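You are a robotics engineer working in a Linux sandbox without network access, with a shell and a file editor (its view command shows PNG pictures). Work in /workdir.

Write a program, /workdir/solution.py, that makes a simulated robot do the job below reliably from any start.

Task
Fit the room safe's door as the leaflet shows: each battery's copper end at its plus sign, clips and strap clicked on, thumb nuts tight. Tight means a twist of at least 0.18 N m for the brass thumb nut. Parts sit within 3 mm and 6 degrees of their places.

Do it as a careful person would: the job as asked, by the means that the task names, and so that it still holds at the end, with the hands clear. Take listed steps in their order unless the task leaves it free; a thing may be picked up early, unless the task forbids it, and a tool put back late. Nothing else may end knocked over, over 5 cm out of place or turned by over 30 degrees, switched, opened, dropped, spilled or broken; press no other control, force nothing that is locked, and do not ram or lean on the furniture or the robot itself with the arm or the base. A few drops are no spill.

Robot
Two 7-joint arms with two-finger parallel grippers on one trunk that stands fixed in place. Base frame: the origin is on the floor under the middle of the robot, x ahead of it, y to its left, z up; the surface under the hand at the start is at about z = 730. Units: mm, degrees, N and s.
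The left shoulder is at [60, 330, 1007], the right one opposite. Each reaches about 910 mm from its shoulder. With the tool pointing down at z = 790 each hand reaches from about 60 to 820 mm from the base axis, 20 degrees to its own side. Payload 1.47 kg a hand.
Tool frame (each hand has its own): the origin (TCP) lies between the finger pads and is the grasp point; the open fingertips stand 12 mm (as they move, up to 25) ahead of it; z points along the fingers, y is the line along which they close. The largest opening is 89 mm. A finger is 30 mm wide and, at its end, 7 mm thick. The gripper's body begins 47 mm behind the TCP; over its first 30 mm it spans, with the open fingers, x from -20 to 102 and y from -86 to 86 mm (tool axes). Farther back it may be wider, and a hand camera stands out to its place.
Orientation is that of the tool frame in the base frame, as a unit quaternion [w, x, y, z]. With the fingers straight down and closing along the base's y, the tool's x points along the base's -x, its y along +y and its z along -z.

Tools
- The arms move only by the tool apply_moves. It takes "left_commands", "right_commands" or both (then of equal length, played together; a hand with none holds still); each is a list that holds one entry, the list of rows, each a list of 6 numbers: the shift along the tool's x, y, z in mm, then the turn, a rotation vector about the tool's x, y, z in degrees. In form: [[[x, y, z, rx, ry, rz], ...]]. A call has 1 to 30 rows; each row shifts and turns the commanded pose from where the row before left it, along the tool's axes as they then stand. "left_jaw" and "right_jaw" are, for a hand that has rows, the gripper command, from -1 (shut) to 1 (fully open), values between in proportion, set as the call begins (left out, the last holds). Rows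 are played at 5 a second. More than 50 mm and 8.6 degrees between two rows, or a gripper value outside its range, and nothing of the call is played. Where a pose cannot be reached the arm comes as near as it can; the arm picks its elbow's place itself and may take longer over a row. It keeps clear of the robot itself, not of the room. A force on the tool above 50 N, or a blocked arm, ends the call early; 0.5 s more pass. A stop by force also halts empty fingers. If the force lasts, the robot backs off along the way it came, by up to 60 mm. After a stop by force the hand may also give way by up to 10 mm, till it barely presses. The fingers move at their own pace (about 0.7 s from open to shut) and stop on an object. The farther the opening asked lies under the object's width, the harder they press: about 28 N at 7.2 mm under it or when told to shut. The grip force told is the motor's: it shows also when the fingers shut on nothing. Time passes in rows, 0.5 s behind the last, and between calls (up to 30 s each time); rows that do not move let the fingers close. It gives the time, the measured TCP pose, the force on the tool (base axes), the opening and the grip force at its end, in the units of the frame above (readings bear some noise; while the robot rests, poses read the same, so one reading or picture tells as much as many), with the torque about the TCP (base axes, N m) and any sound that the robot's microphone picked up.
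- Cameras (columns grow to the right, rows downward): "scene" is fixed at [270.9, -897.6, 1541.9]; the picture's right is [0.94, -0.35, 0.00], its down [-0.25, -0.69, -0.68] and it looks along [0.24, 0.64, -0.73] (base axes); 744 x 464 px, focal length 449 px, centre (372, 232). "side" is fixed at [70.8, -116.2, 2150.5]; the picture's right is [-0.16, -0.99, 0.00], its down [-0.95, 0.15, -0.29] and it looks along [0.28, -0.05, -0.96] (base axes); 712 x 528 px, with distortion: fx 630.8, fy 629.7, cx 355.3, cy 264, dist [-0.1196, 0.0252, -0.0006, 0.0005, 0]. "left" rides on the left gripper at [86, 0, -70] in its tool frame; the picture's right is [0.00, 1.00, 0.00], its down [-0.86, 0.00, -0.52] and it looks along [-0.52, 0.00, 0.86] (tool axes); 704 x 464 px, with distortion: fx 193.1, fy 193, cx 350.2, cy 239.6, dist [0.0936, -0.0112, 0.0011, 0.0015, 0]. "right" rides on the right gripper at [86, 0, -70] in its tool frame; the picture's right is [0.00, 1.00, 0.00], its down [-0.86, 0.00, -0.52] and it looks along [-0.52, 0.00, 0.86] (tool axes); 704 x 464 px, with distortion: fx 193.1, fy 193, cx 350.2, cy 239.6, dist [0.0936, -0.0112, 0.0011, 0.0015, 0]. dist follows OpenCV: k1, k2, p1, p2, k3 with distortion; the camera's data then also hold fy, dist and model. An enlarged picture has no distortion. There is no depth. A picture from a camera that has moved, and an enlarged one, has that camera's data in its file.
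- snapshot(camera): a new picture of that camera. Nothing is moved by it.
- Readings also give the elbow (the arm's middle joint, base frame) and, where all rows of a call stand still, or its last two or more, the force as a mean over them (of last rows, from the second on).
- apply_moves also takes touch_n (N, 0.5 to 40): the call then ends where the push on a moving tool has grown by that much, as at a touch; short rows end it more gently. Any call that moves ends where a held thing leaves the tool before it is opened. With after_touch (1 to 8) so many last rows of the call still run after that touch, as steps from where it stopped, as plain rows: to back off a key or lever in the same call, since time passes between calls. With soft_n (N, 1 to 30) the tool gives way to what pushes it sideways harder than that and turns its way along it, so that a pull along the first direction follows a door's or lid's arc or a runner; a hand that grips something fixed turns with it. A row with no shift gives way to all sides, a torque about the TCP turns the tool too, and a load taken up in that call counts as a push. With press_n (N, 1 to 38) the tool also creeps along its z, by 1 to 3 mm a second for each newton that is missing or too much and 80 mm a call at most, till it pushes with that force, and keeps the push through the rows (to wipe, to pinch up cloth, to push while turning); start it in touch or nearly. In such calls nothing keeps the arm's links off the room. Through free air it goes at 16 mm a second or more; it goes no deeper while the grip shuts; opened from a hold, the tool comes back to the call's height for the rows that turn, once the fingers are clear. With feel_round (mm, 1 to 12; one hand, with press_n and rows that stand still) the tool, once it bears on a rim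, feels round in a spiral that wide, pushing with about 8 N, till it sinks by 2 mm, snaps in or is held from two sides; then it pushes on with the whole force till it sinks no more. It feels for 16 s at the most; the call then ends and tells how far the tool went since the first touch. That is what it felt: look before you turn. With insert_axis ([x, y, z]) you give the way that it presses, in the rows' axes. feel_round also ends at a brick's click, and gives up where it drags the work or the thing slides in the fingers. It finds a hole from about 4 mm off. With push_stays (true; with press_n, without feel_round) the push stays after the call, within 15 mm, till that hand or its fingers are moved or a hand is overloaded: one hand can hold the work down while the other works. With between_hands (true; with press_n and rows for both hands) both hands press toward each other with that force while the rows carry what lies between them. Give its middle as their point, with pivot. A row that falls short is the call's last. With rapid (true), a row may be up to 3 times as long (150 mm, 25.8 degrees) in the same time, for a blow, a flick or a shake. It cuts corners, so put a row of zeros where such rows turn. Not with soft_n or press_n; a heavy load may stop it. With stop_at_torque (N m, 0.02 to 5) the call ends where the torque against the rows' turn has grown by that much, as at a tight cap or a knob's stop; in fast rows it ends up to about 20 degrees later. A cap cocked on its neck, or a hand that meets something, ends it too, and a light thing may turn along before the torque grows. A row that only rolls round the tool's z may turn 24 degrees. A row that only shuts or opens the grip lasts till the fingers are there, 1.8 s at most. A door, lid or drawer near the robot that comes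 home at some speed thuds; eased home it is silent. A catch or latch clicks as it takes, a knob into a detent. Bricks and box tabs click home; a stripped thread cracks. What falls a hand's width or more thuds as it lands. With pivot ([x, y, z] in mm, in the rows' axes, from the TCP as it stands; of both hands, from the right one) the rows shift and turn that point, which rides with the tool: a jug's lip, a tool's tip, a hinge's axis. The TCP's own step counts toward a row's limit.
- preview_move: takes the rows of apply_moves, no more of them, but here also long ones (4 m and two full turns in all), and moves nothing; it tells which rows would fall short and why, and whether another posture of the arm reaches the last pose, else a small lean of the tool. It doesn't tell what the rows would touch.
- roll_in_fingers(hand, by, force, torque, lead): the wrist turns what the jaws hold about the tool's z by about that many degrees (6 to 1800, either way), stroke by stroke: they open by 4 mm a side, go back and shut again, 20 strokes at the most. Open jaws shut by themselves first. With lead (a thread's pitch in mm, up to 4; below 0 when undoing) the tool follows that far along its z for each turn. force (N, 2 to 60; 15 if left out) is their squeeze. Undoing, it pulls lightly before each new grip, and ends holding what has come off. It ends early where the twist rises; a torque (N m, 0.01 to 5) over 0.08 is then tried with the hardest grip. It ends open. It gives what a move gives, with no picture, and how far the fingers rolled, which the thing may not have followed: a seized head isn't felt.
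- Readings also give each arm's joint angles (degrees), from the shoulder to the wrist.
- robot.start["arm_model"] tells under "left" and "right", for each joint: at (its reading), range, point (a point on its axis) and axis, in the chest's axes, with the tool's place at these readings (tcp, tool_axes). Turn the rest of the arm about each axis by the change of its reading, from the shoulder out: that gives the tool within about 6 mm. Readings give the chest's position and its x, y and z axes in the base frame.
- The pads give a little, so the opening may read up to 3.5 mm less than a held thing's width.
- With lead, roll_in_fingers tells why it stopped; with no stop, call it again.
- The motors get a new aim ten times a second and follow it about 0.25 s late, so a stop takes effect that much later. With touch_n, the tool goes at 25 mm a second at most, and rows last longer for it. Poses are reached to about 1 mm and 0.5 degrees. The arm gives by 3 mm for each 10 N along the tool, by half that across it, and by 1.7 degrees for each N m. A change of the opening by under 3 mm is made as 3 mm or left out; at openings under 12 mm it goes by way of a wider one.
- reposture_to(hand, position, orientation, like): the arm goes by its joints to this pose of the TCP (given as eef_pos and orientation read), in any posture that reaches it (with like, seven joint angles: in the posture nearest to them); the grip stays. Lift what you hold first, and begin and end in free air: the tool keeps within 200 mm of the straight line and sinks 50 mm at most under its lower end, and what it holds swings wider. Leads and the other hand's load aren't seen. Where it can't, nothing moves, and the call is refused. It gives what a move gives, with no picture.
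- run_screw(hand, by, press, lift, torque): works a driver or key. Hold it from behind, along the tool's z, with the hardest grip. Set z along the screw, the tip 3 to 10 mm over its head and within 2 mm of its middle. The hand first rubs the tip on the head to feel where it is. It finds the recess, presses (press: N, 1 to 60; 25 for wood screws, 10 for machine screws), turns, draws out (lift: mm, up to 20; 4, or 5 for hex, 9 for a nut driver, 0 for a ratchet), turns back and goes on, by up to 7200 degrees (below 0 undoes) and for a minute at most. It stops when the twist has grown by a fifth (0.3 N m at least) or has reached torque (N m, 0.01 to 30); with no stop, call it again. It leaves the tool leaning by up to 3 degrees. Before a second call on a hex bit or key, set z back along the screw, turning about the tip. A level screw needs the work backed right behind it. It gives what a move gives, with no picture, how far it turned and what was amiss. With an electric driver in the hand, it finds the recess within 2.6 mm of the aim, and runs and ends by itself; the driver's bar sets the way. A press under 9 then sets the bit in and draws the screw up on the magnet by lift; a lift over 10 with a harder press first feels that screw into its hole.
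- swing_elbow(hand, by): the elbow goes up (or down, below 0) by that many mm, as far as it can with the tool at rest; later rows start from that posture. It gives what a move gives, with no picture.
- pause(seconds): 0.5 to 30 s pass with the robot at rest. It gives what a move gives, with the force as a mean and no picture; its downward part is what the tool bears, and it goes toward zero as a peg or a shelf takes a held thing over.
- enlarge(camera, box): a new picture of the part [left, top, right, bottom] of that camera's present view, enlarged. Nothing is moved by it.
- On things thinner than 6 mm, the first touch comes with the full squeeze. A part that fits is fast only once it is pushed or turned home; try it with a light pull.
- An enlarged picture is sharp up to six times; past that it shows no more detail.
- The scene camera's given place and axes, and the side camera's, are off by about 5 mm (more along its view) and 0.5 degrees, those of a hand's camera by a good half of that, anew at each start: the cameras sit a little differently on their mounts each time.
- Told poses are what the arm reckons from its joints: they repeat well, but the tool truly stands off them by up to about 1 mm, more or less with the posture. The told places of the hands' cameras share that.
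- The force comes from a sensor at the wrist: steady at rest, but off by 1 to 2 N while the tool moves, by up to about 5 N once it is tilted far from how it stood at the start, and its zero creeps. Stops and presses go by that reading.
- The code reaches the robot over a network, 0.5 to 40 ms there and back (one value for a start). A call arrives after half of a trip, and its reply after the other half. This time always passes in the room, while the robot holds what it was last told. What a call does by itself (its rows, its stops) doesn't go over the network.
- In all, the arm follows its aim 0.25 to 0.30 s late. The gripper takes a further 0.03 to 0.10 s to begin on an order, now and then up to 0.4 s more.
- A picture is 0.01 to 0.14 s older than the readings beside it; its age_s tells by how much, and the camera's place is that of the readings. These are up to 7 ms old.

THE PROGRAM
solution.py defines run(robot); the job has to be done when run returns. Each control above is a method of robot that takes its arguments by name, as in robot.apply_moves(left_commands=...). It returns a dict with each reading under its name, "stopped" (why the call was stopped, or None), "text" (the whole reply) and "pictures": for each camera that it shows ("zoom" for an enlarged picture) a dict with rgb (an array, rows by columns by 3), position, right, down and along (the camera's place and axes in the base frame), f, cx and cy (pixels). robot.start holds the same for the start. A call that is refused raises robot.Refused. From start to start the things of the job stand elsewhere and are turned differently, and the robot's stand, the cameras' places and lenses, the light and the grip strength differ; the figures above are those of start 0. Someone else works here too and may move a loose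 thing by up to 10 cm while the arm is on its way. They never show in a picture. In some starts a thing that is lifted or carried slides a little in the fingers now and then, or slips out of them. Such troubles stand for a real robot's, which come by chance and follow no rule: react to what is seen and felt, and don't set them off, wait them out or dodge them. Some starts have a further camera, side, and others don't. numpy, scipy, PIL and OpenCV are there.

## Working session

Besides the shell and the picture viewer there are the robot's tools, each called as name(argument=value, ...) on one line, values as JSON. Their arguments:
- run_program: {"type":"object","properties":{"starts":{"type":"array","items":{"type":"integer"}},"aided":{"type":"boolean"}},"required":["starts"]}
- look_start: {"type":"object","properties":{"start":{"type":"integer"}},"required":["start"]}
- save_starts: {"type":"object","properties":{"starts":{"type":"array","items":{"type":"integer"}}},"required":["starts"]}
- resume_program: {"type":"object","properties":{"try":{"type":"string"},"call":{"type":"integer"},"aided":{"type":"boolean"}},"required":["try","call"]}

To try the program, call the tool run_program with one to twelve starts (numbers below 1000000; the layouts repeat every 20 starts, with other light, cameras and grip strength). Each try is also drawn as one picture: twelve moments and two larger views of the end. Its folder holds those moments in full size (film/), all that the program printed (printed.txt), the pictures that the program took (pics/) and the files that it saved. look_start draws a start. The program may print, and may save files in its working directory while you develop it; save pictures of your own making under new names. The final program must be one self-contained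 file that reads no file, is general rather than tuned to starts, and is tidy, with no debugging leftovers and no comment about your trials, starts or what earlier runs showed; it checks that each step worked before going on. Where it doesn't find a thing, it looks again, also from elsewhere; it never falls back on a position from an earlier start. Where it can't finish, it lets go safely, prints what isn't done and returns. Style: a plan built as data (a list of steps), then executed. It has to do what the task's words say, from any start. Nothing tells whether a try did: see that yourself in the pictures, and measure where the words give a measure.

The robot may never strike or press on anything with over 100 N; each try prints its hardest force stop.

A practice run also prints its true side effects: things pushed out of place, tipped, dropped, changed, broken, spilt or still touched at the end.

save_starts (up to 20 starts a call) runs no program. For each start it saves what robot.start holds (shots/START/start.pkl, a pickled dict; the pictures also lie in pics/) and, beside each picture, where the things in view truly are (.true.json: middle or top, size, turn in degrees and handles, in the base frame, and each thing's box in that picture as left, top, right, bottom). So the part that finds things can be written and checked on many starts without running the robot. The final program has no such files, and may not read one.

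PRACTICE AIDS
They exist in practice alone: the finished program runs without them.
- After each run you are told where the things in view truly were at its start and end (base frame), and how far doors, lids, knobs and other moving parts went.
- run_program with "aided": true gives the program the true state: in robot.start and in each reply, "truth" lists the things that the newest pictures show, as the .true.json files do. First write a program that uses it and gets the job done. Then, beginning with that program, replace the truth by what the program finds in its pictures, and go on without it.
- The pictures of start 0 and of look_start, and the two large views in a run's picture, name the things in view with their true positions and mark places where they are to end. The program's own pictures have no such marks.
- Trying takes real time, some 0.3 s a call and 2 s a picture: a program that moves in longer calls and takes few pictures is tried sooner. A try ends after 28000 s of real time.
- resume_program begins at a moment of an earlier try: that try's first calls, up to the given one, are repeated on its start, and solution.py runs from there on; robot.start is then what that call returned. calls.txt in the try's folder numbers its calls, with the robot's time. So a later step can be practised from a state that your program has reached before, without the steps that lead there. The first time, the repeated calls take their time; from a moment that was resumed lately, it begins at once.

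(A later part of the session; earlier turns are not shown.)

View /workdir/runs/025_start73/film.png

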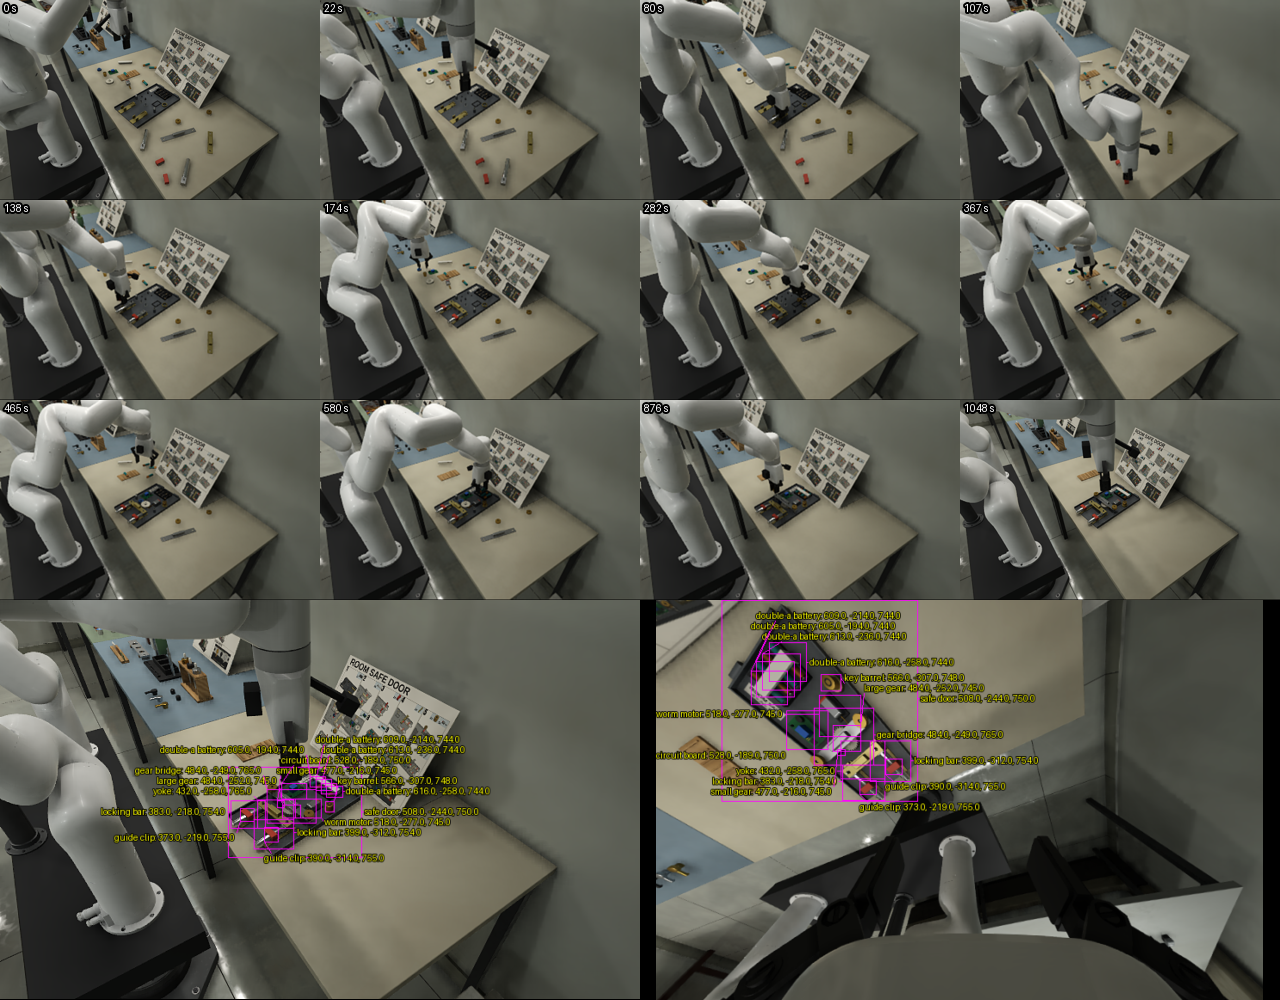

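```bash
cd /workdir && cat src/head.py src/i_work.py
```

```text
import math
from collections import Counter
from contextlib import suppress
from dataclasses import dataclass
from functools import cache, cached_property
from heapq import heapify, heappop, heappush
from itertools import islice, product

import cv2
import numpy as np
from numpy.linalg import inv as inverse
from scipy.spatial.transform import Rotation
from scipy.stats import qmc



# ---------------------------------------------------------------- the work

@dataclass(frozen=True)
class Step:
    """One part to fit."""
    name: str
    kind: Kind
    seat: tuple  # x, y, z and yaw in the door's frame. With no yaw, the plus sign tells it.
    lead: float  # So far over its seat the part may first meet something.
    finish: str = "rest"
    stand: float = 0.0  # So far over its seat it stands when it is to be finished.
    pushes: tuple = (6, 11)  # The forces that ease it in; more would tip a long part in the fingers.


PLAN = [
    Step("first locking bar", BAR, (113.8, 48, 9, 0), 18.5),
    Step("second locking bar", BAR, (113.8, -48, 9, 0), 18.5),
    Step("first clip", CLIP, (123, 48, 17.8, 0), 10, "click"),
    Step("second clip", CLIP, (123, -48, 17.8, 0), 10, "click"),
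    Step("yoke", YOKE, (71.8, 0, 27, 0), 12.5, pushes=(4,)),
    Step("key barrel", BARREL, (-52, 72, 5, 0), 9),
    Step("motor", MOTOR, (-8.8, 34, 5, 0), 5),
    Step("small gear", SMALL_GEAR, (20, -33, 7, 6), 18),
    Step("large gear", LARGE_GEAR, (20, 4, 7.6, 0), 17.5),
    Step("circuit board", BOARD, (-34, -50, 11, 0), 7),
    *(Step(f"battery {n}", BATTERY, (-110, slot, 7.4, None), 9.5, "drop", 4.4)
      for n, slot in enumerate(SLOTS, 1)),
    Step("battery strap", STRAP, (-110, 0, 13.6, 0), 9, "click", 1.0),
    Step("gear bridge", BRIDGE, (20, 0, 27, 0), 13.5, pushes=(4,)),
    Step("first thumb nut", NUT, (20, 72, 31, 0), 9.5, "screw", 6.4),
    Step("second thumb nut", NUT, (20, -72, 31, 0), 9.5, "screw", 6.4),
]
LEAN_TO_FINISH = {"rest": 40, "drop": 30, "click": 10, "screw": 0}
PROBES = [[np.zeros(3), *(bearing(first + angle) * radius for angle in (0, 180, 90, 270))]
          for first, radius in ((0, 0.9), (45, 1.4))]
TIGHT = 0.3  # N m
ATTEMPTS = 9


class Fitter:
    """Carries out a plan, with whichever hand suits each part."""

    def __init__(self, robot, plan):
        self.plan = plan
        self.arms = [Arm(robot, "left"), Arm(robot, "right")]
        self.bench = Bench(Counter(step.kind for step in plan))
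        self.planner = Planner(self.bench, self.arms)
        self.lookout = Lookout(self.bench, self.planner)
        self.plus = None
        self.last_seen = None  # Where the part in work was when its exact pose was lost.
        self.finished = set()  # Steps whose part was let go in its seat.
        self.door_known = False

    def seat_of(self, step):
        """A step's seat in the door's frame."""
        x, y, z, yaw = step.seat
        return flat(x, y, z, self.plus[y] if yaw is None else yaw)

    # Taking and leaving

    def take(self, move):
        arm, part, hold = move.arm, move.part, move.hold
        self.bench.loose.remove(part)
        self.planner.tried.append(hold)
        self.last_seen = part.middle
        hover = self.planner.cruising(backed(part.frame @ hold.tool, 28))
        self.planner.travel(arm, hover, width=hold.width + move.play)
        arm.lift_elbow()
        self.lookout.see_part(arm, part)
        tool = part.frame @ hold.tool
        arm.go(backed(tool, 28))
        if arm.move(tool, step=5, touch_n=6) and np.linalg.norm(arm.aim[:3, 3] - tool[:3, 3]) > 2:
            raise Trouble(f"the fingers met something on their way to the {part.kind.name}")
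        arm.grip = hold.width
        arm.set_width(hold.width - 10)
        note("  grip", hold.width, move.play, arm.read("width"), arm.read("grip_force"), arm.read("contact_force"), arm.read("joint angles"))  #dev
        if not arm.holding or arm.read("width") > hold.width + 2.5:
            raise Trouble(f"the fingers didn't close on the {part.kind.name}")
        self.lookout.see_grip(arm, part)

    def lift(self, arm):
        """Lift the load gently out of what it may be caught in; tells whether it came free."""
        return not arm.move(raised(arm.aim, 20), step=3, touch_n=12)

    def let_go(self, arm, play):
        """Open the fingers by play and draw them clear."""
        arm.load, self.last_seen = None, carry(arm.measured(), (0, 0, 20))
        arm.set_width(max(arm.read("width"), arm.grip) + play)
        self.draw_back(arm)

    def draw_back(self, arm):
        back = backed(arm.aim, 28)
        arm.go(back, self.planner.cruising(back), step=20)

    def set_down(self, arm, frame):
        """Leave the load on the table at a pose; tells whether the place was free."""
        kind, tool = arm.load.kind, frame @ inverse(arm.load.frame)
        self.planner.travel(arm, raised(tool, 32))
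        if not arm.move(raised(tool, 8), step=5, touch_n=5):
            arm.move(raised(tool, -5), step=1.5, touch_n=3)
        if not arm.holding:
            raise Trouble(f"the {kind.name} has slipped out")
        if arm.aim[2, 3] > tool[2, 3] + 8:
            return False
        self.let_go(arm, 8)
        return True

    def free_hand(self, arm):
        """After a trouble: set down what the hand still holds, and get it clear."""
        if arm.load and arm.holding and (arm.aim[2, 3] > TABLE + 110 or self.lift(arm)):
            kind = arm.load.kind
            arm.go(self.planner.cruising(arm.aim, arm.load))
            self.lookout.see_load(arm, 15)
            hold = Hold(kind, inverse(arm.load.frame), arm.grip, 0, False)
            part = Thing(kind, arm.aim @ arm.load.frame)
            for frame, _ in islice(self.planner.places(arm, part, hold), 0, 12, 3):
                if self.set_down(arm, frame):
                    return
            raise Trouble(f"there is no place for the {kind.name}")
        if arm.load or lowest(fingers(20), arm.aim) < TABLE + CRUISE - 10:
            taken, slipped = self.last_seen, not arm.holding
            self.let_go(arm, 6 * (arm.read("width") < arm.grip + 3))
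            if slipped and taken is not None:
                # The hand has gone on a little since the part fell.
                back = taken - self.last_seen
                self.last_seen += unit(back) * min(np.linalg.norm(back), 45)

    # Fitting

    def line_up(self, arm, step, seat):
        """Bring the load exactly over a seat, given in the door's frame, by pictures of both."""
        def over(height):
            return raised(self.bench.door.frame @ seat, height) @ inverse(arm.load.frame)

        self.planner.travel(arm, self.planner.cruising(over(step.lead + 10), arm.load))
        for looks in range(4):
            picture, square = self.lookout.see_load(arm, 25)
            if not square:
                raise Trouble(f"the {step.kind.name} has slid in the fingers")
            held = picture.tool @ arm.load.frame
            self.lookout.see_door(picture, 2 if looks else 4, [(step.kind.rough, held)])
            goal = over(step.lead + 4)
            miss = np.abs(outline_of(step.kind, goal @ arm.load.frame) - outline_of(step.kind, held)).max()
            note("  line", round(miss, 2))  #dev
            arm.go(goal, step=25)
            if looks and miss < 2:
                return
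        raise Trouble(f"the {step.kind.name} won't line up")

    def lower(self, arm, step, seat, probes):
        """Lower the load into its seat; tells whether it is in. From a rim it hops to the next probe."""
        kind, arm.heard = step.kind, ""
        for count, probe in enumerate(probes):
            # A gear also turns by part of a tooth, so as to mesh.
            spin = kind.period * count * 0.4 % kind.period if 0 < kind.period < 90 else 0
            goal = self.bench.door.frame @ shifted(seat @ flat(0, 0, step.stand, spin), probe)
            tool = goal @ inverse(arm.load.frame)
            if count:
                clear = raised(arm.aim, 3.5)
                arm.go(clear, raised(tool, clear[2, 3] - tool[2, 3]), step=4)
            for force in step.pushes:
                arm.move(raised(tool, 0 if step.finish == "drop" else -4), step=2, touch_n=force)
                note("  down" if force == step.pushes[0] and not count else f"  again{count}", arm.measured()[:3, 3] - tool[:3, 3], arm.read("contact_force"), arm.heard)  #dev
                if not arm.holding:
                    raise Trouble(f"the {kind.name} has slipped out")
                if arm.measured()[2, 3] - tool[2, 3] < np.clip(0.55 * (step.lead - step.stand), 1.8, 4.0):
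                    return True
        return False

    def click(self, arm, step):
        """Push harder and harder till the part snaps on; then try it with a light pull."""
        bottom = raised(arm.aim, -14)
        for force in (12, 15, 18, 21, 24, 28):
            if "snap" not in arm.heard:
                arm.move(bottom, step=1, touch_n=force)
                note("  push", force, arm.measured()[:3, 3] - bottom[:3, 3] - (0, 0, 14), arm.read("contact_force"), arm.heard)  #dev
        here = arm.aim  #dev
        fast = arm.move(raised(arm.aim, 5), step=0.5, touch_n=3.5)
        note("  pull", fast, arm.measured()[:3, 3] - here[:3, 3], arm.read("contact_force"), arm.heard)  #dev
        if not (fast and arm.holding):
            raise Trouble(f"the {step.kind.name} didn't click on")

    def screw(self, arm, step):
        """Run a nut down its stud till the twist has risen to tight."""
        arm.load, wrist, stopped = None, arm.read("joint angles")[6], None
        for _ in range(5):
            if not stopped:
                stopped = arm.call("roll_in_fingers", hand=arm.name, by=1800, force=15, torque=TIGHT,
                                   lead=1.0)
                note("  roll", stopped, arm.reading.get("fingers rolled"), arm.read("eef_pos"), arm.read("joint angles"), arm.heard)  #dev
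        arm.roll(wrist - arm.read("joint angles")[6])
        if "torque" not in (stopped or ""):
            raise Trouble(f"the {step.kind.name} didn't get tight ({stopped or 'it goes on turning'})")

    def insert(self, move, step):
        """Take a part to its seat, fasten it and let it go."""
        arm, door = move.arm, self.bench.door
        seat = inverse(door.frame) @ raised(move.goal, -step.stand)
        off = inverse(move.goal) @ move.part.frame
        begun = move.part.perched and in_place(step.kind, raised(off, -off[2, 3]))
        self.take(move)
        if begun:
            seat = min(alike(step.kind, seat),
                       key=lambda frame: np.linalg.norm(door.frame @ frame - move.part.frame))
        elif move.part.perched and not self.lift(arm):
            raise Trouble(f"the {step.kind.name} is caught")
        if not (begun and self.lower(arm, step, seat, PROBES[0][:1])):
            for probes in PROBES:
                self.line_up(arm, step, seat)
                if self.lower(arm, step, seat, probes):
                    break
                if not self.lift(arm):
                    raise Trouble(f"the {step.kind.name} is caught")
            else:
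                raise Trouble(f"the {step.kind.name} doesn't go in")
        if step.finish in ("click", "screw"):
            getattr(self, step.finish)(arm, step)
        self.finished.add(step)
        self.let_go(arm, 0 if step.finish == "screw" else RELEASE - 1)
        picture = arm.look_at(outline_of(step.kind, door.frame @ seat), 25)
        if not self.lookout.is_seated(picture, step.kind, seat):
            raise Trouble(f"the {step.kind.name} doesn't look seated")
        self.tick_off(step)

    def tick_off(self, step):
        self.bench.fitted[step] = Thing(step.kind, self.bench.door.frame @ self.seat_of(step))
        self.last_seen = None
        self.planner.tried.clear()

    # Keeping track

    def find_door(self, but):
        """Look over the table till the door and the leaflet are found, and read the plus signs.

        Parts are noted on the way, but for a kind of which one may lie any way up.
        """
        bench = self.bench
        for views in SURVEYS:
            self.lookout.survey(views, but=but)
            if bench.door and bench.leaflet and (self.plus or not bench.lacking()):
                break
        if not (bench.door and bench.leaflet):
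            raise Lost("the door and the leaflet aren't both to be found")
        self.plus = self.plus or self.lookout.read_plus_signs()
        self.door_known = True

    def looks_seated(self, step):
        seat = self.seat_of(step)
        middle = carry(self.bench.door.frame @ seat, step.kind.middle)
        return any(self.lookout.is_seated(picture, step.kind, seat)
                   for picture in self.lookout.pictures_of(middle, step.kind.size + 25, 2))

    def inspect(self):
        """Look over the parts fitted so far, and take up again the steps that are in doubt."""
        bench = self.bench
        pictures = [picture for x in (-80, 80)
                    for picture in self.lookout.pictures_of(carry(bench.door.frame, (x, 0, 15)), 105, 1)]
        for step in list(bench.fitted):
            part = bench.fitted.pop(step)
            if any(self.lookout.is_seated(picture, step.kind, self.seat_of(step))
                   for picture in sorted(pictures, key=lambda picture: -picture.shows(part))):
                self.tick_off(step)

    def carry_out(self, step):
        """Get a step done, from whatever state it is in; tells whether a part had to be moved."""
        bench = self.bench
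        for arm in self.arms:
            self.free_hand(arm)
        if not self.door_known:
            self.find_door(None if self.last_seen is None else step.kind)
        fastened = step in self.finished or step.finish in ("rest", "drop")
        if step in self.finished:
            if self.looks_seated(step):
                self.tick_off(step)
                return False
            self.finished.discard(step)
            self.last_seen = (bench.door.frame @ self.seat_of(step))[:3, 3]
        for _ in range(5):
            parts = [part for part in bench.loose if part.kind is step.kind]
            if not parts or self.last_seen is not None and bench.lacking()[step.kind]:
                parts = [self.lookout.find(step.kind, self.last_seen)]
            seat = bench.door.frame @ self.seat_of(step)
            if fastened and in_place(step.kind, inverse(seat) @ parts[0].frame):
                bench.loose.remove(parts[0])
                self.tick_off(step)
                return False
            move = self.planner.choose(parts, raised(seat, step.stand), LEAN_TO_FINISH[step.finish])
            if not move:
                self.last_seen = parts[0].middle
                bench.loose.remove(parts[0])
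                raise Trouble(f"there is no way to take the {step.kind.name}")
            note(" direct" if move.to_seat else " ferry", move.arm.name, move.hold.width, round(move.hold.lean), move.play, round(move.cost, 1), move.goal[:3, 3], slant(move.goal[:3, 2]).round(), "pick", slant(-(move.part.frame @ move.hold.tool)[:3, 2]).round(), "put", slant(-(move.goal @ move.hold.tool)[:3, 2]).round())  #dev
            if move.to_seat:
                self.insert(move, step)
                return True
            (self.ferry if move.hold.width else self.roll_over)(move)
        raise Trouble(f"the {step.kind.name} won't come to lie so that it can be fitted")

    def ferry(self, move):
        """Take a part and set it down where, or how, it is better to take."""
        arm = move.arm
        self.take(move)
        if move.part.perched and not self.lift(arm):
            raise Trouble(f"the {move.part.kind.name} is caught")
        self.planner.travel(arm, self.planner.cruising(move.goal @ inverse(arm.load.frame), arm.load))
        self.lookout.see_load(arm, 15)
        if not self.set_down(arm, move.goal):
            raise Trouble(f"something lies where the {move.part.kind.name} was to go")
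        if stands(move.part.kind, move.goal):
            self.bench.loose.append(Thing(move.part.kind, move.goal))
            self.last_seen = None

    def roll_over(self, move):
        """Press on a part with the shut fingertips and roll it along the table."""
        arm, part, tool = move.arm, move.part, move.part.frame @ move.hold.tool
        self.bench.loose.remove(part)
        self.planner.tried.append(move.hold)
        self.last_seen = part.middle
        self.planner.travel(arm, raised(tool, 45), width=0)
        if arm.move(raised(tool, 6), raised(tool, -5), step=4, touch_n=4) and arm.aim[2, 3] < tool[2, 3] + 4:
            pressed, way = raised(arm.aim, -2), bearing(heading(-part.frame[:3, 2]))
            arm.move(pressed, shifted(pressed, way * STROKE), step=2)
        note("  rolled", arm.measured()[:3, 3] - tool[:3, 3], arm.read("contact_force"))  #dev
        self.draw_back(arm)

    def work(self):
        """Do the steps in their order; returns those that aren't done."""
        for arm in self.arms:
            arm.go(raised(arm.aim, max(0.0, arm.berth[2, 3] - arm.aim[2, 3])))
            arm.reposture(arm.berth)
        troubles = Counter()
        while ((left := [step for step in self.plan if step not in self.bench.fitted])
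               and troubles[left[0]] < ATTEMPTS):
            try:
                note("STEP", left[0].name, max(arm.reading["time"] for arm in self.arms))  #dev
                if self.carry_out(left[0]) and (troubles[left[0]] or len(left) == 1):
                    self.inspect()
            except Trouble as trouble:
                print(f"{left[0].name}: {trouble}")
                troubles[left[0]] += ATTEMPTS // 2 + 1 if isinstance(trouble, Lost) else 1
                self.door_known &= not isinstance(trouble, DoorMoved) and troubles[left[0]] % 3 > 0
        return left

    def withdraw(self):
        for arm in self.arms:
            try:
                self.free_hand(arm)
                self.planner.park(arm)
            except Trouble as trouble:
                print(f"The {arm.name} hand isn't parked: {trouble}")


def run(robot):
    fitter = Fitter(robot, PLAN)
    left = fitter.work()
    fitter.withdraw()
    print("Not done: " + ", ".join(step.name for step in left) if left else "The safe's door is fitted.")
```

```bash
cd /workdir && cat src/h_look.py src/e_arm.py
```

```text
# ---------------------------------------------------------------- looking

# Where the cameras look over the table from: arm, the camera's place, yaw and pitch.
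SURVEYS = (
    ((0, (570, 150, 1190), 0, 19), (0, (450, 150, 1190), 0, 0), (1, (570, -600, 1190), 0, 19),
     (1, (450, -600, 1190), 0, 0), (1, (450, -230, 1190), 0, 0), (1, (570, -230, 1190), 0, 19)),
    ((0, (360, 230, 1170), 30, 0), (0, (620, 200, 1170), 0, 8), (0, (520, 20, 1170), -30, 0),
     (1, (370, -130, 1170), 30, 0), (1, (500, -400, 1170), 0, 0), (1, (640, -520, 1170), 0, 12),
     (1, (400, -720, 1170), -40, 0)))
SLOTS = (33, 11, -11, -33)


def outline_of(kind, frame):
    return carry(frame, kind.rough.hull[::5])


def pad_frame(tool, width):
    """An upright frame between the fingertips, with its y along the line on which they close."""
    return flat(*carry(tool, (0, 0, fingertip(width) - 3)), heading(tool[:3, 1]) + 90)


class Lookout:
    """Takes the pictures that keep the bench up to date."""

    def __init__(self, bench, planner):
        self.bench, self.planner = bench, planner

    def survey(self, views, fallen=False, but=None):
        """Look over the whole table."""
        bench, pictures = self.bench, []
        for side, eye, yaw, pitch in views:
            arm = self.planner.arms[side]
            self.planner.travel(arm, lens_pose(eye, yaw, pitch), width=89)
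            if not arm.calibrated:
                arm.calibrate()
                arm.set_width(89)
            pictures.append(arm.look())
        bench.find_fixtures(pictures)
        bench.review(pictures)
        bench.find_parts(pictures, fallen, but)
        note("survey", [(t.kind.name, t.middle[:2].round(), round(t.score, 2)) for t in bench.fixtures() + bench.loose])  #dev

    def pictures_of(self, point, radius, count):
        """Pictures of all that is within a radius of a point, each from another direction."""
        sights, hand = [], None
        rim = point + np.array([bearing(angle) for angle in range(0, 360, 45)]) * radius
        for arm, tool in self.planner.views(point, max(190, 1.9 * radius)):
            sight = unit(point - carry(tool, CAMERA_IN_TOOL[:3, 3]))
            if hand in (None, arm) and all(sight @ other < 0.85 for other in sights):
                self.planner.travel(arm, tool, width=89)
                hand, sights = arm, sights + [sight]
                yield arm.look_at(rim, 0)
                if len(sights) == count:
                    return
        if not sights:
            raise Trouble("there is no place to look from")

    def search(self, kind, point, radius, guesses=()):
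        """Look for a part within a radius of a point, however it may lie; the likeliest first."""
        point, closely = np.array([*point[:2], TABLE + 12]), radius < 50
        pictures = list(self.pictures_of(point, radius + kind.size, 3 if closely else 2))
        record("search", pictures, kind, pose(point), radius)  #dev
        self.bench.review(pictures)
        self.bench.find_parts(pictures, but=kind)
        return self.bench.identify(kind, pictures, point, radius, 3 if closely else 1, guesses)

    def find(self, kind, point):
        """Find a part that isn't known to lie anywhere: near a point first, then all over."""
        bench = self.bench

        def sweeps():
            if point is not None:
                yield self.search(kind, point, 115)
            for views in SURVEYS:
                known = list(bench.loose)
                self.survey(views, fallen=True)
                guesses = [thing for thing in bench.loose if thing.kind is kind and thing not in known]
                bench.loose = [thing for thing in bench.loose if thing not in guesses]
                yield guesses
                for x in (-75, 75):
                    yield self.search(kind, carry(bench.door.frame, (x, 0, 0)), 100)

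        # A weak likeness will do only once there has been a look all over.
        found = []
        for count, guesses in enumerate(sweeps()):
            for guess in guesses:
                if all(part.score < 0.5 for part in found):
                    found += self.search(kind, guess.middle, 20, [guess])
            if any(part.score > 0.42 or count > 2 for part in found):
                bench.loose += distinct(found, 1)
                return bench.loose[-1]
        raise Lost(f"no {kind.name} is to be found")

    def see_door(self, picture, shift=2.0, others=()):
        """Fit the door to a near picture, most exactly where the camera looks."""
        bench = self.bench
        middle = picture.on_table(np.array(picture.rgb.shape[1::-1]) / 2)
        others = [*bench.solids(bench.door), *others]
        frame, score = fit(DOOR.shape, bench.door.frame, [picture], (shift, shift, 1.5, 0.3, 0.3, shift / 4),
                           others, pose(middle))
        note("  door", round(score, 2), (inverse(bench.door.frame) @ frame)[:3, 3], turn_of(inverse(bench.door.frame) @ frame), frame[2, 3].round(2))  #dev
        record("door", [picture], DOOR, frame)  #dev
        if score < 0.35:
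            raise DoorMoved("the door isn't where it was")
        bench.move_door(turned_about(middle, righting(frame[:3, 2]), frame))

    def read_plus_signs(self):
        """For each battery slot, the yaw in the door's frame that points to its yellow plus."""
        yellow = Counter()
        for picture in self.pictures_of(carry(self.bench.door.frame, (-100, 0, 8)), 65, 3):
            self.see_door(picture, 7)
            for slot, side in product(SLOTS, (1, -1)):
                patch = [(-110 + side * x, slot + y, 7.4)
                         for x in np.arange(13, 20, 0.4) for y in np.arange(-2.6, 2.7, 0.4)]
                pixels = picture.project(carry(self.bench.door.frame, patch))
                colours = np.log(sample(picture.rgb, pixels) + 8.0)
                yellow[slot] += side * np.percentile(colours[:, 0] - colours[:, 2], 90)
            note("  plus", dict(yellow))  #dev
            if all(abs(yellow[slot]) > 0.3 for slot in SLOTS):
                return {slot: 0 if yellow[slot] > 0 else 180 for slot in SLOTS}
        raise Trouble("the plus signs can't be read")

    def see_part(self, arm, part):
        """Look from near at a part that is about to be taken, and note exactly where it lies."""
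        kind, others = part.kind, self.bench.near(part.middle, 120, part)
        picture = arm.look_at(outline_of(kind, part.frame), 22)
        start = part.frame  #dev
        pin_down(picture, part, others)
        note("  see", kind.name, round(part.score, 2), (inverse(start) @ part.frame)[:3, 3], turn_of(inverse(start) @ part.frame))  #dev
        record("see", [picture], kind, part.frame)  #dev
        if part.score < 0.42 or mistaken(picture, part, others):
            raise Trouble(f"the {kind.name} isn't where it was")

    def see_grip(self, arm, part):
        """Note how a part sits in the fingers that have just closed on it."""
        kind = part.kind
        picture = arm.look_at(outline_of(kind, part.frame), 8)
        pads, others = pad_frame(picture.tool, arm.grip), self.bench.near(part.middle, 100)
        tilting, spin = 6 if part.perched or part.tilt > 10 else 0.5, kind.period if part.tilt < 10 else 360
        firm, shoved = (fit(kind.shape, part.frame, [picture], leeway, others, pads)
                        for leeway in ((1, 3, 0.8, tilting, tilting, min(4, spin)),
                                       (4, 4, 1.5, 2 * tilting, 2 * tilting, min(12, spin))))
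        frame, score = shoved if shoved[1] > firm[1] + 0.15 else firm
        note("  held", round(score, 2), "moved", (inverse(pads) @ frame)[:3, 3] - (inverse(pads) @ part.frame)[:3, 3], turn_of(inverse(part.frame) @ frame))  #dev
        record("held", [picture], kind, frame)  #dev
        if score < 0.38:
            raise Trouble(f"the {kind.name} doesn't sit in the fingers as it should")
        arm.load = Thing(kind, inverse(picture.tool) @ frame, score)

    def see_load(self, arm, margin):
        """Note how the load sits now; gives the picture, and whether it still sits square."""
        load = arm.load
        picture = arm.look_at(outline_of(load.kind, arm.measured() @ load.frame), margin)
        frame, spin = picture.tool @ load.frame, min(6, load.kind.period)
        # The freer a fit, the better it has to be to count: it is steady, has sagged or has tilted.
        steady, sagged, tilted = (
            fit(load.kind.shape, frame, [picture], leeway, pivot=pad_frame(picture.tool, arm.grip))
            for leeway in ((0.3,) * 6, (0.5, 0.3, 7, 0.3, 0.5, spin), (7, 1, 7, 2, 16, 3)))
        choice = np.argmax((steady[1], sagged[1] - 0.12, tilted[1] - 0.28))
        seen, score = ((frame, steady[1]), sagged, tilted)[choice]
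        load.frame = inverse(picture.tool) @ seen
        note("  load", round(steady[1], 2), round(sagged[1], 2), round(tilted[1], 2), choice, (inverse(frame) @ seen)[:3, 3], turn_of(inverse(frame) @ seen), arm.read("width"))  #dev
        record("load", [picture], load.kind, seen)  #dev
        return picture, choice < 2 and score > 0.35

    def is_seated(self, picture, kind, seat):
        """Whether a picture shows a part in its seat, which is given in the door's frame."""
        bench = self.bench
        self.see_door(picture, 3, [(kind.rough, bench.door.frame @ seat)])
        seat, others = bench.door.frame @ seat, bench.solids()
        frame, score = fit(kind.shape, seat, [picture], (2, 2, 3, 3, 3, min(5, kind.period / 2)), others)
        off = inverse(seat) @ frame
        note("  seated", round(score, 2), off[:3, 3], turn_of(off))  #dev
        record("seated", [picture], kind, frame)  #dev
        return score > 0.4 and in_place(kind, off) and not mistaken(picture, Thing(kind, frame), others)


def pin_down(picture, thing, others):
    """Fit a thing, whose pose is known to about 10 mm, to a near picture."""
    kind, middle = thing.kind, thing.middle
    leeway = (3, 3, 1.5, 3, 3, 7) if thing.perched else (7, 7, 0.8, 0.3, 0.3, 7)
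    overhead = Overhead(picture, 1, others, middle, kind.size + 15)
    rest = shifted(thing.frame, -np.r_[thing.frame[:2, 3], TABLE])
    guesses = [thing, *(guess for guess in overhead.search(kind, rest, 2, (-6, 7))
                        if 2 < np.linalg.norm(guess.middle - middle) < 12)]
    for guess in guesses:
        guess.refit([picture], leeway, others)
    best = max(guesses, key=lambda guess: guess.score * overhead.colours(guess))
    thing.frame, thing.score = best.frame, best.score


def mistaken(picture, thing, others):
    """Whether a picture shows a thing turned half round, or rolled, from how it is thought to lie."""
    if thing.kind.period < 360:
        return False
    overhead = Overhead(picture, 2, others)
    turned = Thing(thing.kind, thing.frame @ turned_about(thing.kind.middle, (0, 0, 180), np.eye(4)))
    return (overhead.telltale(thing) < 0.72
            or overhead.judge(turned, 1, 1).score > 1.2 * overhead.judge(thing, 1, 1).score)


def in_place(kind, off):
    """Whether a part that is so far off its seat is near enough."""
    spin = wrap(heading(off[:3, 0]), kind.period) if kind.period > 90 else 0
    shift = np.linalg.norm(carry(off, kind.middle) - kind.middle)
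    return shift < 2.7 and math.hypot(slant(off[:3, 2]), spin) < 5.5


# ---------------------------------------------------------------- arms

class Trouble(Exception):
    """A step went otherwise than planned."""


class DoorMoved(Trouble):
    """The door has to be found anew."""


class Lost(Trouble):
    """A search of the whole table was in vain."""


def lens_pose(eye, yaw, pitch):
    """The tool pose whose camera, at eye, has its clear view pitched so far from straight down."""
    tool = hand_pose((0, 0, 0), yaw, lean_toward(yaw, pitch + 12))
    return shifted(tool, np.array(eye) - carry(tool, CAMERA_IN_TOOL[:3, 3]))


class Arm:
    """One arm with its gripper and its camera."""

    CLEAR_VIEW = (174, 50, 526, 282)

    def __init__(self, robot, name):
        self.robot, self.name = robot, name
        self.reading = robot.start
        chest = pose(robot.start["chest position"])
        chest[:3, :3] = np.array(robot.start["chest axes"]).T
        self.chain = Chain(robot.start["arm_model"][name], chest)
        self.lens = robot.start["pictures"][name]
        self.mount, self.calibrated = np.eye(4), False
        self.tables = []  # The table's colour in each wide view.
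        self.aim = self.measured()
        outward = np.sign(self.chain.shoulder[1])
        self.berth = hand_pose(self.chain.shoulder + (300, 150 * outward, 80), 25 * outward)
        self.load = None  # What it holds, posed in the tool's frame.
        self.grip = 0.0
        self.heard = ""

    @property
    def parked(self):
        return np.linalg.norm(self.aim[:3, 3] - self.berth[:3, 3]) < 10

    @property
    def holding(self):
        return self.read("width") > max(self.grip - 4.5, 0.8)

    @property
    def wound(self):
        """Whether the forearm has rolled over, though the tool points down."""
        return slant(-self.aim[:3, 2]) < 15 and abs(self.read("joint angles")[4]) > 85

    def read(self, key):
        return self.reading[f"{self.name}_{key}"]

    def measured(self):
        w, x, y, z = self.read("orientation")
        tool = pose(self.read("eef_pos"))
        tool[:3, :3] = Rotation.from_quat([x, y, z, w]).as_matrix()
        return tool

    def reaches(self, tool, wrist_bend=-90.0):
        """Whether the arm reaches a pose, with its wrist bent down by at least so much."""
        joints = self.chain.solve(tool) if abs(self.chain.wrist_turn(tool)) < 160 else None
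        return joints is not None and joints[5] > wrist_bend

    def crosses(self, tools):
        """Whether the wrist would come near the other arm in its berth."""
        wrist = tools[..., :3, 3] - tools[..., :3, 2] * self.chain.hand
        shoulder, berth = (point * (1, -1, 1) for point in (self.chain.shoulder, self.berth[:3, 3]))
        inward = unit(np.cross(UP, berth - shoulder)) * np.sign(self.chain.shoulder[1])
        return (wrist - shoulder) @ inward < 200

    def call(self, control, **arguments):
        """Use a control that moves the arm; returns why it stopped early, or None."""
        try:
            self.reading = getattr(self.robot, control)(**arguments)
        except self.robot.Refused as refusal:
            self.aim = self.measured()
            raise Trouble(f"{control} was refused ({refusal})") from refusal
        self.heard += "".join(line for line in self.reading["text"].splitlines() if "heard" in line)
        if self.reading["stopped"] or control != "apply_moves":
            self.aim = self.measured()
        return self.reading["stopped"]

    def between(self, start, goal, step=48.0):
        """Poses along a straight way, turning the way that the wrist's range allows."""
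        (yaw, lean), (last_yaw, last_lean) = yaw_and_lean(start), yaw_and_lean(goal)
        lean, last_lean = turn(-UP * yaw) @ lean, turn(-UP * last_yaw) @ last_lean
        twist = (wrap(self.chain.azimuth(goal) - self.chain.azimuth(start))
                 + self.chain.wrist_turn(goal) - self.chain.wrist_turn(start))
        twist = wrap(twist) if abs(wrap(twist)) < 15 else twist
        count = math.ceil(max(np.linalg.norm(goal[:3, 3] - start[:3, 3]) / step,
                              (abs(twist) + np.linalg.norm(last_lean - lean)) / 8.4, 1))
        return [flat(*(start[:3, 3] * (1 - t) + goal[:3, 3] * t), yaw + twist * t)
                @ hand_pose((0, 0, 0), 0, lean * (1 - t) + last_lean * t)
                for t in np.arange(1, count + 1) / count]

    def play(self, poses, width=None, **options):
        """Go through poses, a row each; returns why the arm stopped short, or None."""
        changes = [inverse(here) @ there for here, there in zip([self.aim, *poses], poses)]
        rows = [[*change[:3, 3].tolist(), *turn_of(change).tolist()] for change in changes]
        if width is not None:
            options[f"{self.name}_jaw"] = float(np.clip(width / 44.5 - 1, -1, 1))
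        self.aim = poses[-1]
        for first in range(0, len(rows), 30):
            if self.call("apply_moves", **{f"{self.name}_commands": [rows[first:first + 30]]}, **options):
                return self.reading["stopped"]
        return None

    def move(self, *goals, step=48.0, **options):
        """Go through poses in straight lines; returns why the arm stopped short, or None."""
        return self.play([tool for start, goal in zip([self.aim, *goals], goals)
                          for tool in self.between(start, goal, step)], **options)

    def go(self, *goals, **options):
        """Move through free air, make sure of having got there, and learn from what is missing."""
        for way in (goals, goals[-1:]):
            stopped = self.move(*way, **options)
            miss = inverse(self.aim) @ self.measured()
            shift, angle = np.linalg.norm(miss[:3, 3]), np.linalg.norm(turn_of(miss))
            if shift > 2 and np.linalg.norm(self.read("contact_force")) > 8:
                raise Trouble(f"the {self.name} hand has met something")
            share = 1.0 if shift > 2 or angle > 1 else 0.4
            self.aim = self.aim @ pose(miss[:3, 3] * share, turn_of(miss) * share)
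            if stopped:
                break
            if shift < 5 and angle < 3:
                return
            note("  missed", miss[:3, 3], turn_of(miss), self.reading["text"].replace("\n", " | "))  #dev
        if not stopped:
            self.unwind()
        raise Trouble(f"the {self.name} arm didn't get there ({stopped or 'out of reach'})")

    def roll(self, angle):
        """Turn about the tool's own z."""
        count = math.ceil(abs(angle) / 20) or 1
        self.play([self.aim @ flat(0, 0, 0, angle * (k + 1) / count) for k in range(count)])

    def set_width(self, width):
        self.play([self.aim], width=width)

    def reposture(self, goal):
        """Go to a pose in free air by the joints, with the elbow up."""
        x, y, z, w = Rotation.from_matrix(goal[:3, :3]).as_quat().tolist()
        self.call("reposture_to", hand=self.name, position=goal[:3, 3].tolist(),
                  orientation=[w, x, y, z], like=self.chain.solve(goal).tolist())

    def unwind(self):
        """Get out of an awkward posture: elbow up, hand up, and to the berth by the joints."""
        note("  unwind", self.read("joint angles"), self.read("elbow"), self.read("eef_pos"))  #dev
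        with suppress(Trouble):
            self.call("swing_elbow", hand=self.name, by=300.0)
        for _ in range(5):
            if self.aim[2, 3] < TABLE + 170:
                self.move(raised(self.aim, TABLE + 190 - self.aim[2, 3]), step=12)
                self.aim = self.measured()
        try:
            self.reposture(self.berth)
        except Trouble:
            self.move(self.berth)
            self.reposture(self.berth)

    def lift_elbow(self):
        """Bring the elbow back up if it has drifted aside."""
        joints = self.chain.solve(self.aim)
        if joints is not None:
            elbow = self.chain.forward(joints)[1][3]
            if np.linalg.norm(elbow - self.read("elbow")) > 90 and elbow[2] > self.read("elbow")[2] + 10:
                before = self.read("elbow"), self.read("joint angles")  #dev
                self.call("swing_elbow", hand=self.name, by=float(elbow[2] - self.read("elbow")[2]))
                note("  elbow", before, elbow, self.read("elbow"), self.read("joint angles"))  #dev

    def look(self, box=CLEAR_VIEW):
        data = self.robot.enlarge(camera=self.name, box=[int(side) for side in box])["pictures"]["zoom"]
        if box is self.CLEAR_VIEW or not self.tables:
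            self.tables.append(table_colour(data["rgb"]))
        hand = fingers(round(self.read("width")))
        picture = Picture(data, self.mount, [hand], np.median(self.tables, axis=0))
        keep(picture, data, self)  #dev
        return picture

    def look_at(self, points, margin):
        """An enlarged picture of some points and of so many mm round them."""
        lens, local = self.lens, carry(inverse(self.measured() @ CAMERA_IN_TOOL @ self.mount), points)
        matrix = np.array([[lens["f"], 0, lens["cx"]], [0, lens["fy"], lens["cy"]], [0, 0, 1]])
        local[:, 2] = np.maximum(local[:, 2], np.linalg.norm(local[:, :2], axis=1) / 1.7)
        pixels = cv2.projectPoints(local, np.zeros(3), np.zeros(3), matrix, np.array(lens["dist"]))[0][:, 0]
        pad, size = margin * lens["f"] / local[:, 2].mean(), np.array(lens["rgb"].shape[1::-1])
        low, high = pixels.min(0) - pad, pixels.max(0) + pad
        half = size * np.clip(((high - low) / size).max(), 1 / 5, 1) / 2
        middle = np.clip((low + high) / 2, half, size - half)
        return self.look([*(middle - half), *(middle + half)])

    def calibrate(self):
        """Learn how the camera sits on its mount, from where it sees its own fingers."""
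        offsets = []
        for width, box in ((30, (280, 250, 420, 342)), (60, (255, 245, 445, 370))):
            self.set_width(width)
            picture = self.look(box)
            picture.screens = []
            frame, score = fit(finger_outline(self.read("width")), picture.tool, [picture],
                               (7, 7, 8, 0.3, 0.3, 0.3), pivot=picture.tool @ pose((0, 0, 15)))
            if score < 0.7:
                return
            offset = inverse(frame) @ picture.tool
            offsets.append(np.r_[offset[:3, 3], turn_of(offset)])
        mean = np.mean(offsets, axis=0)
        self.mount = inverse(CAMERA_IN_TOOL) @ pose(mean[:3], mean[3:]) @ CAMERA_IN_TOOL
        self.calibrated = True
```

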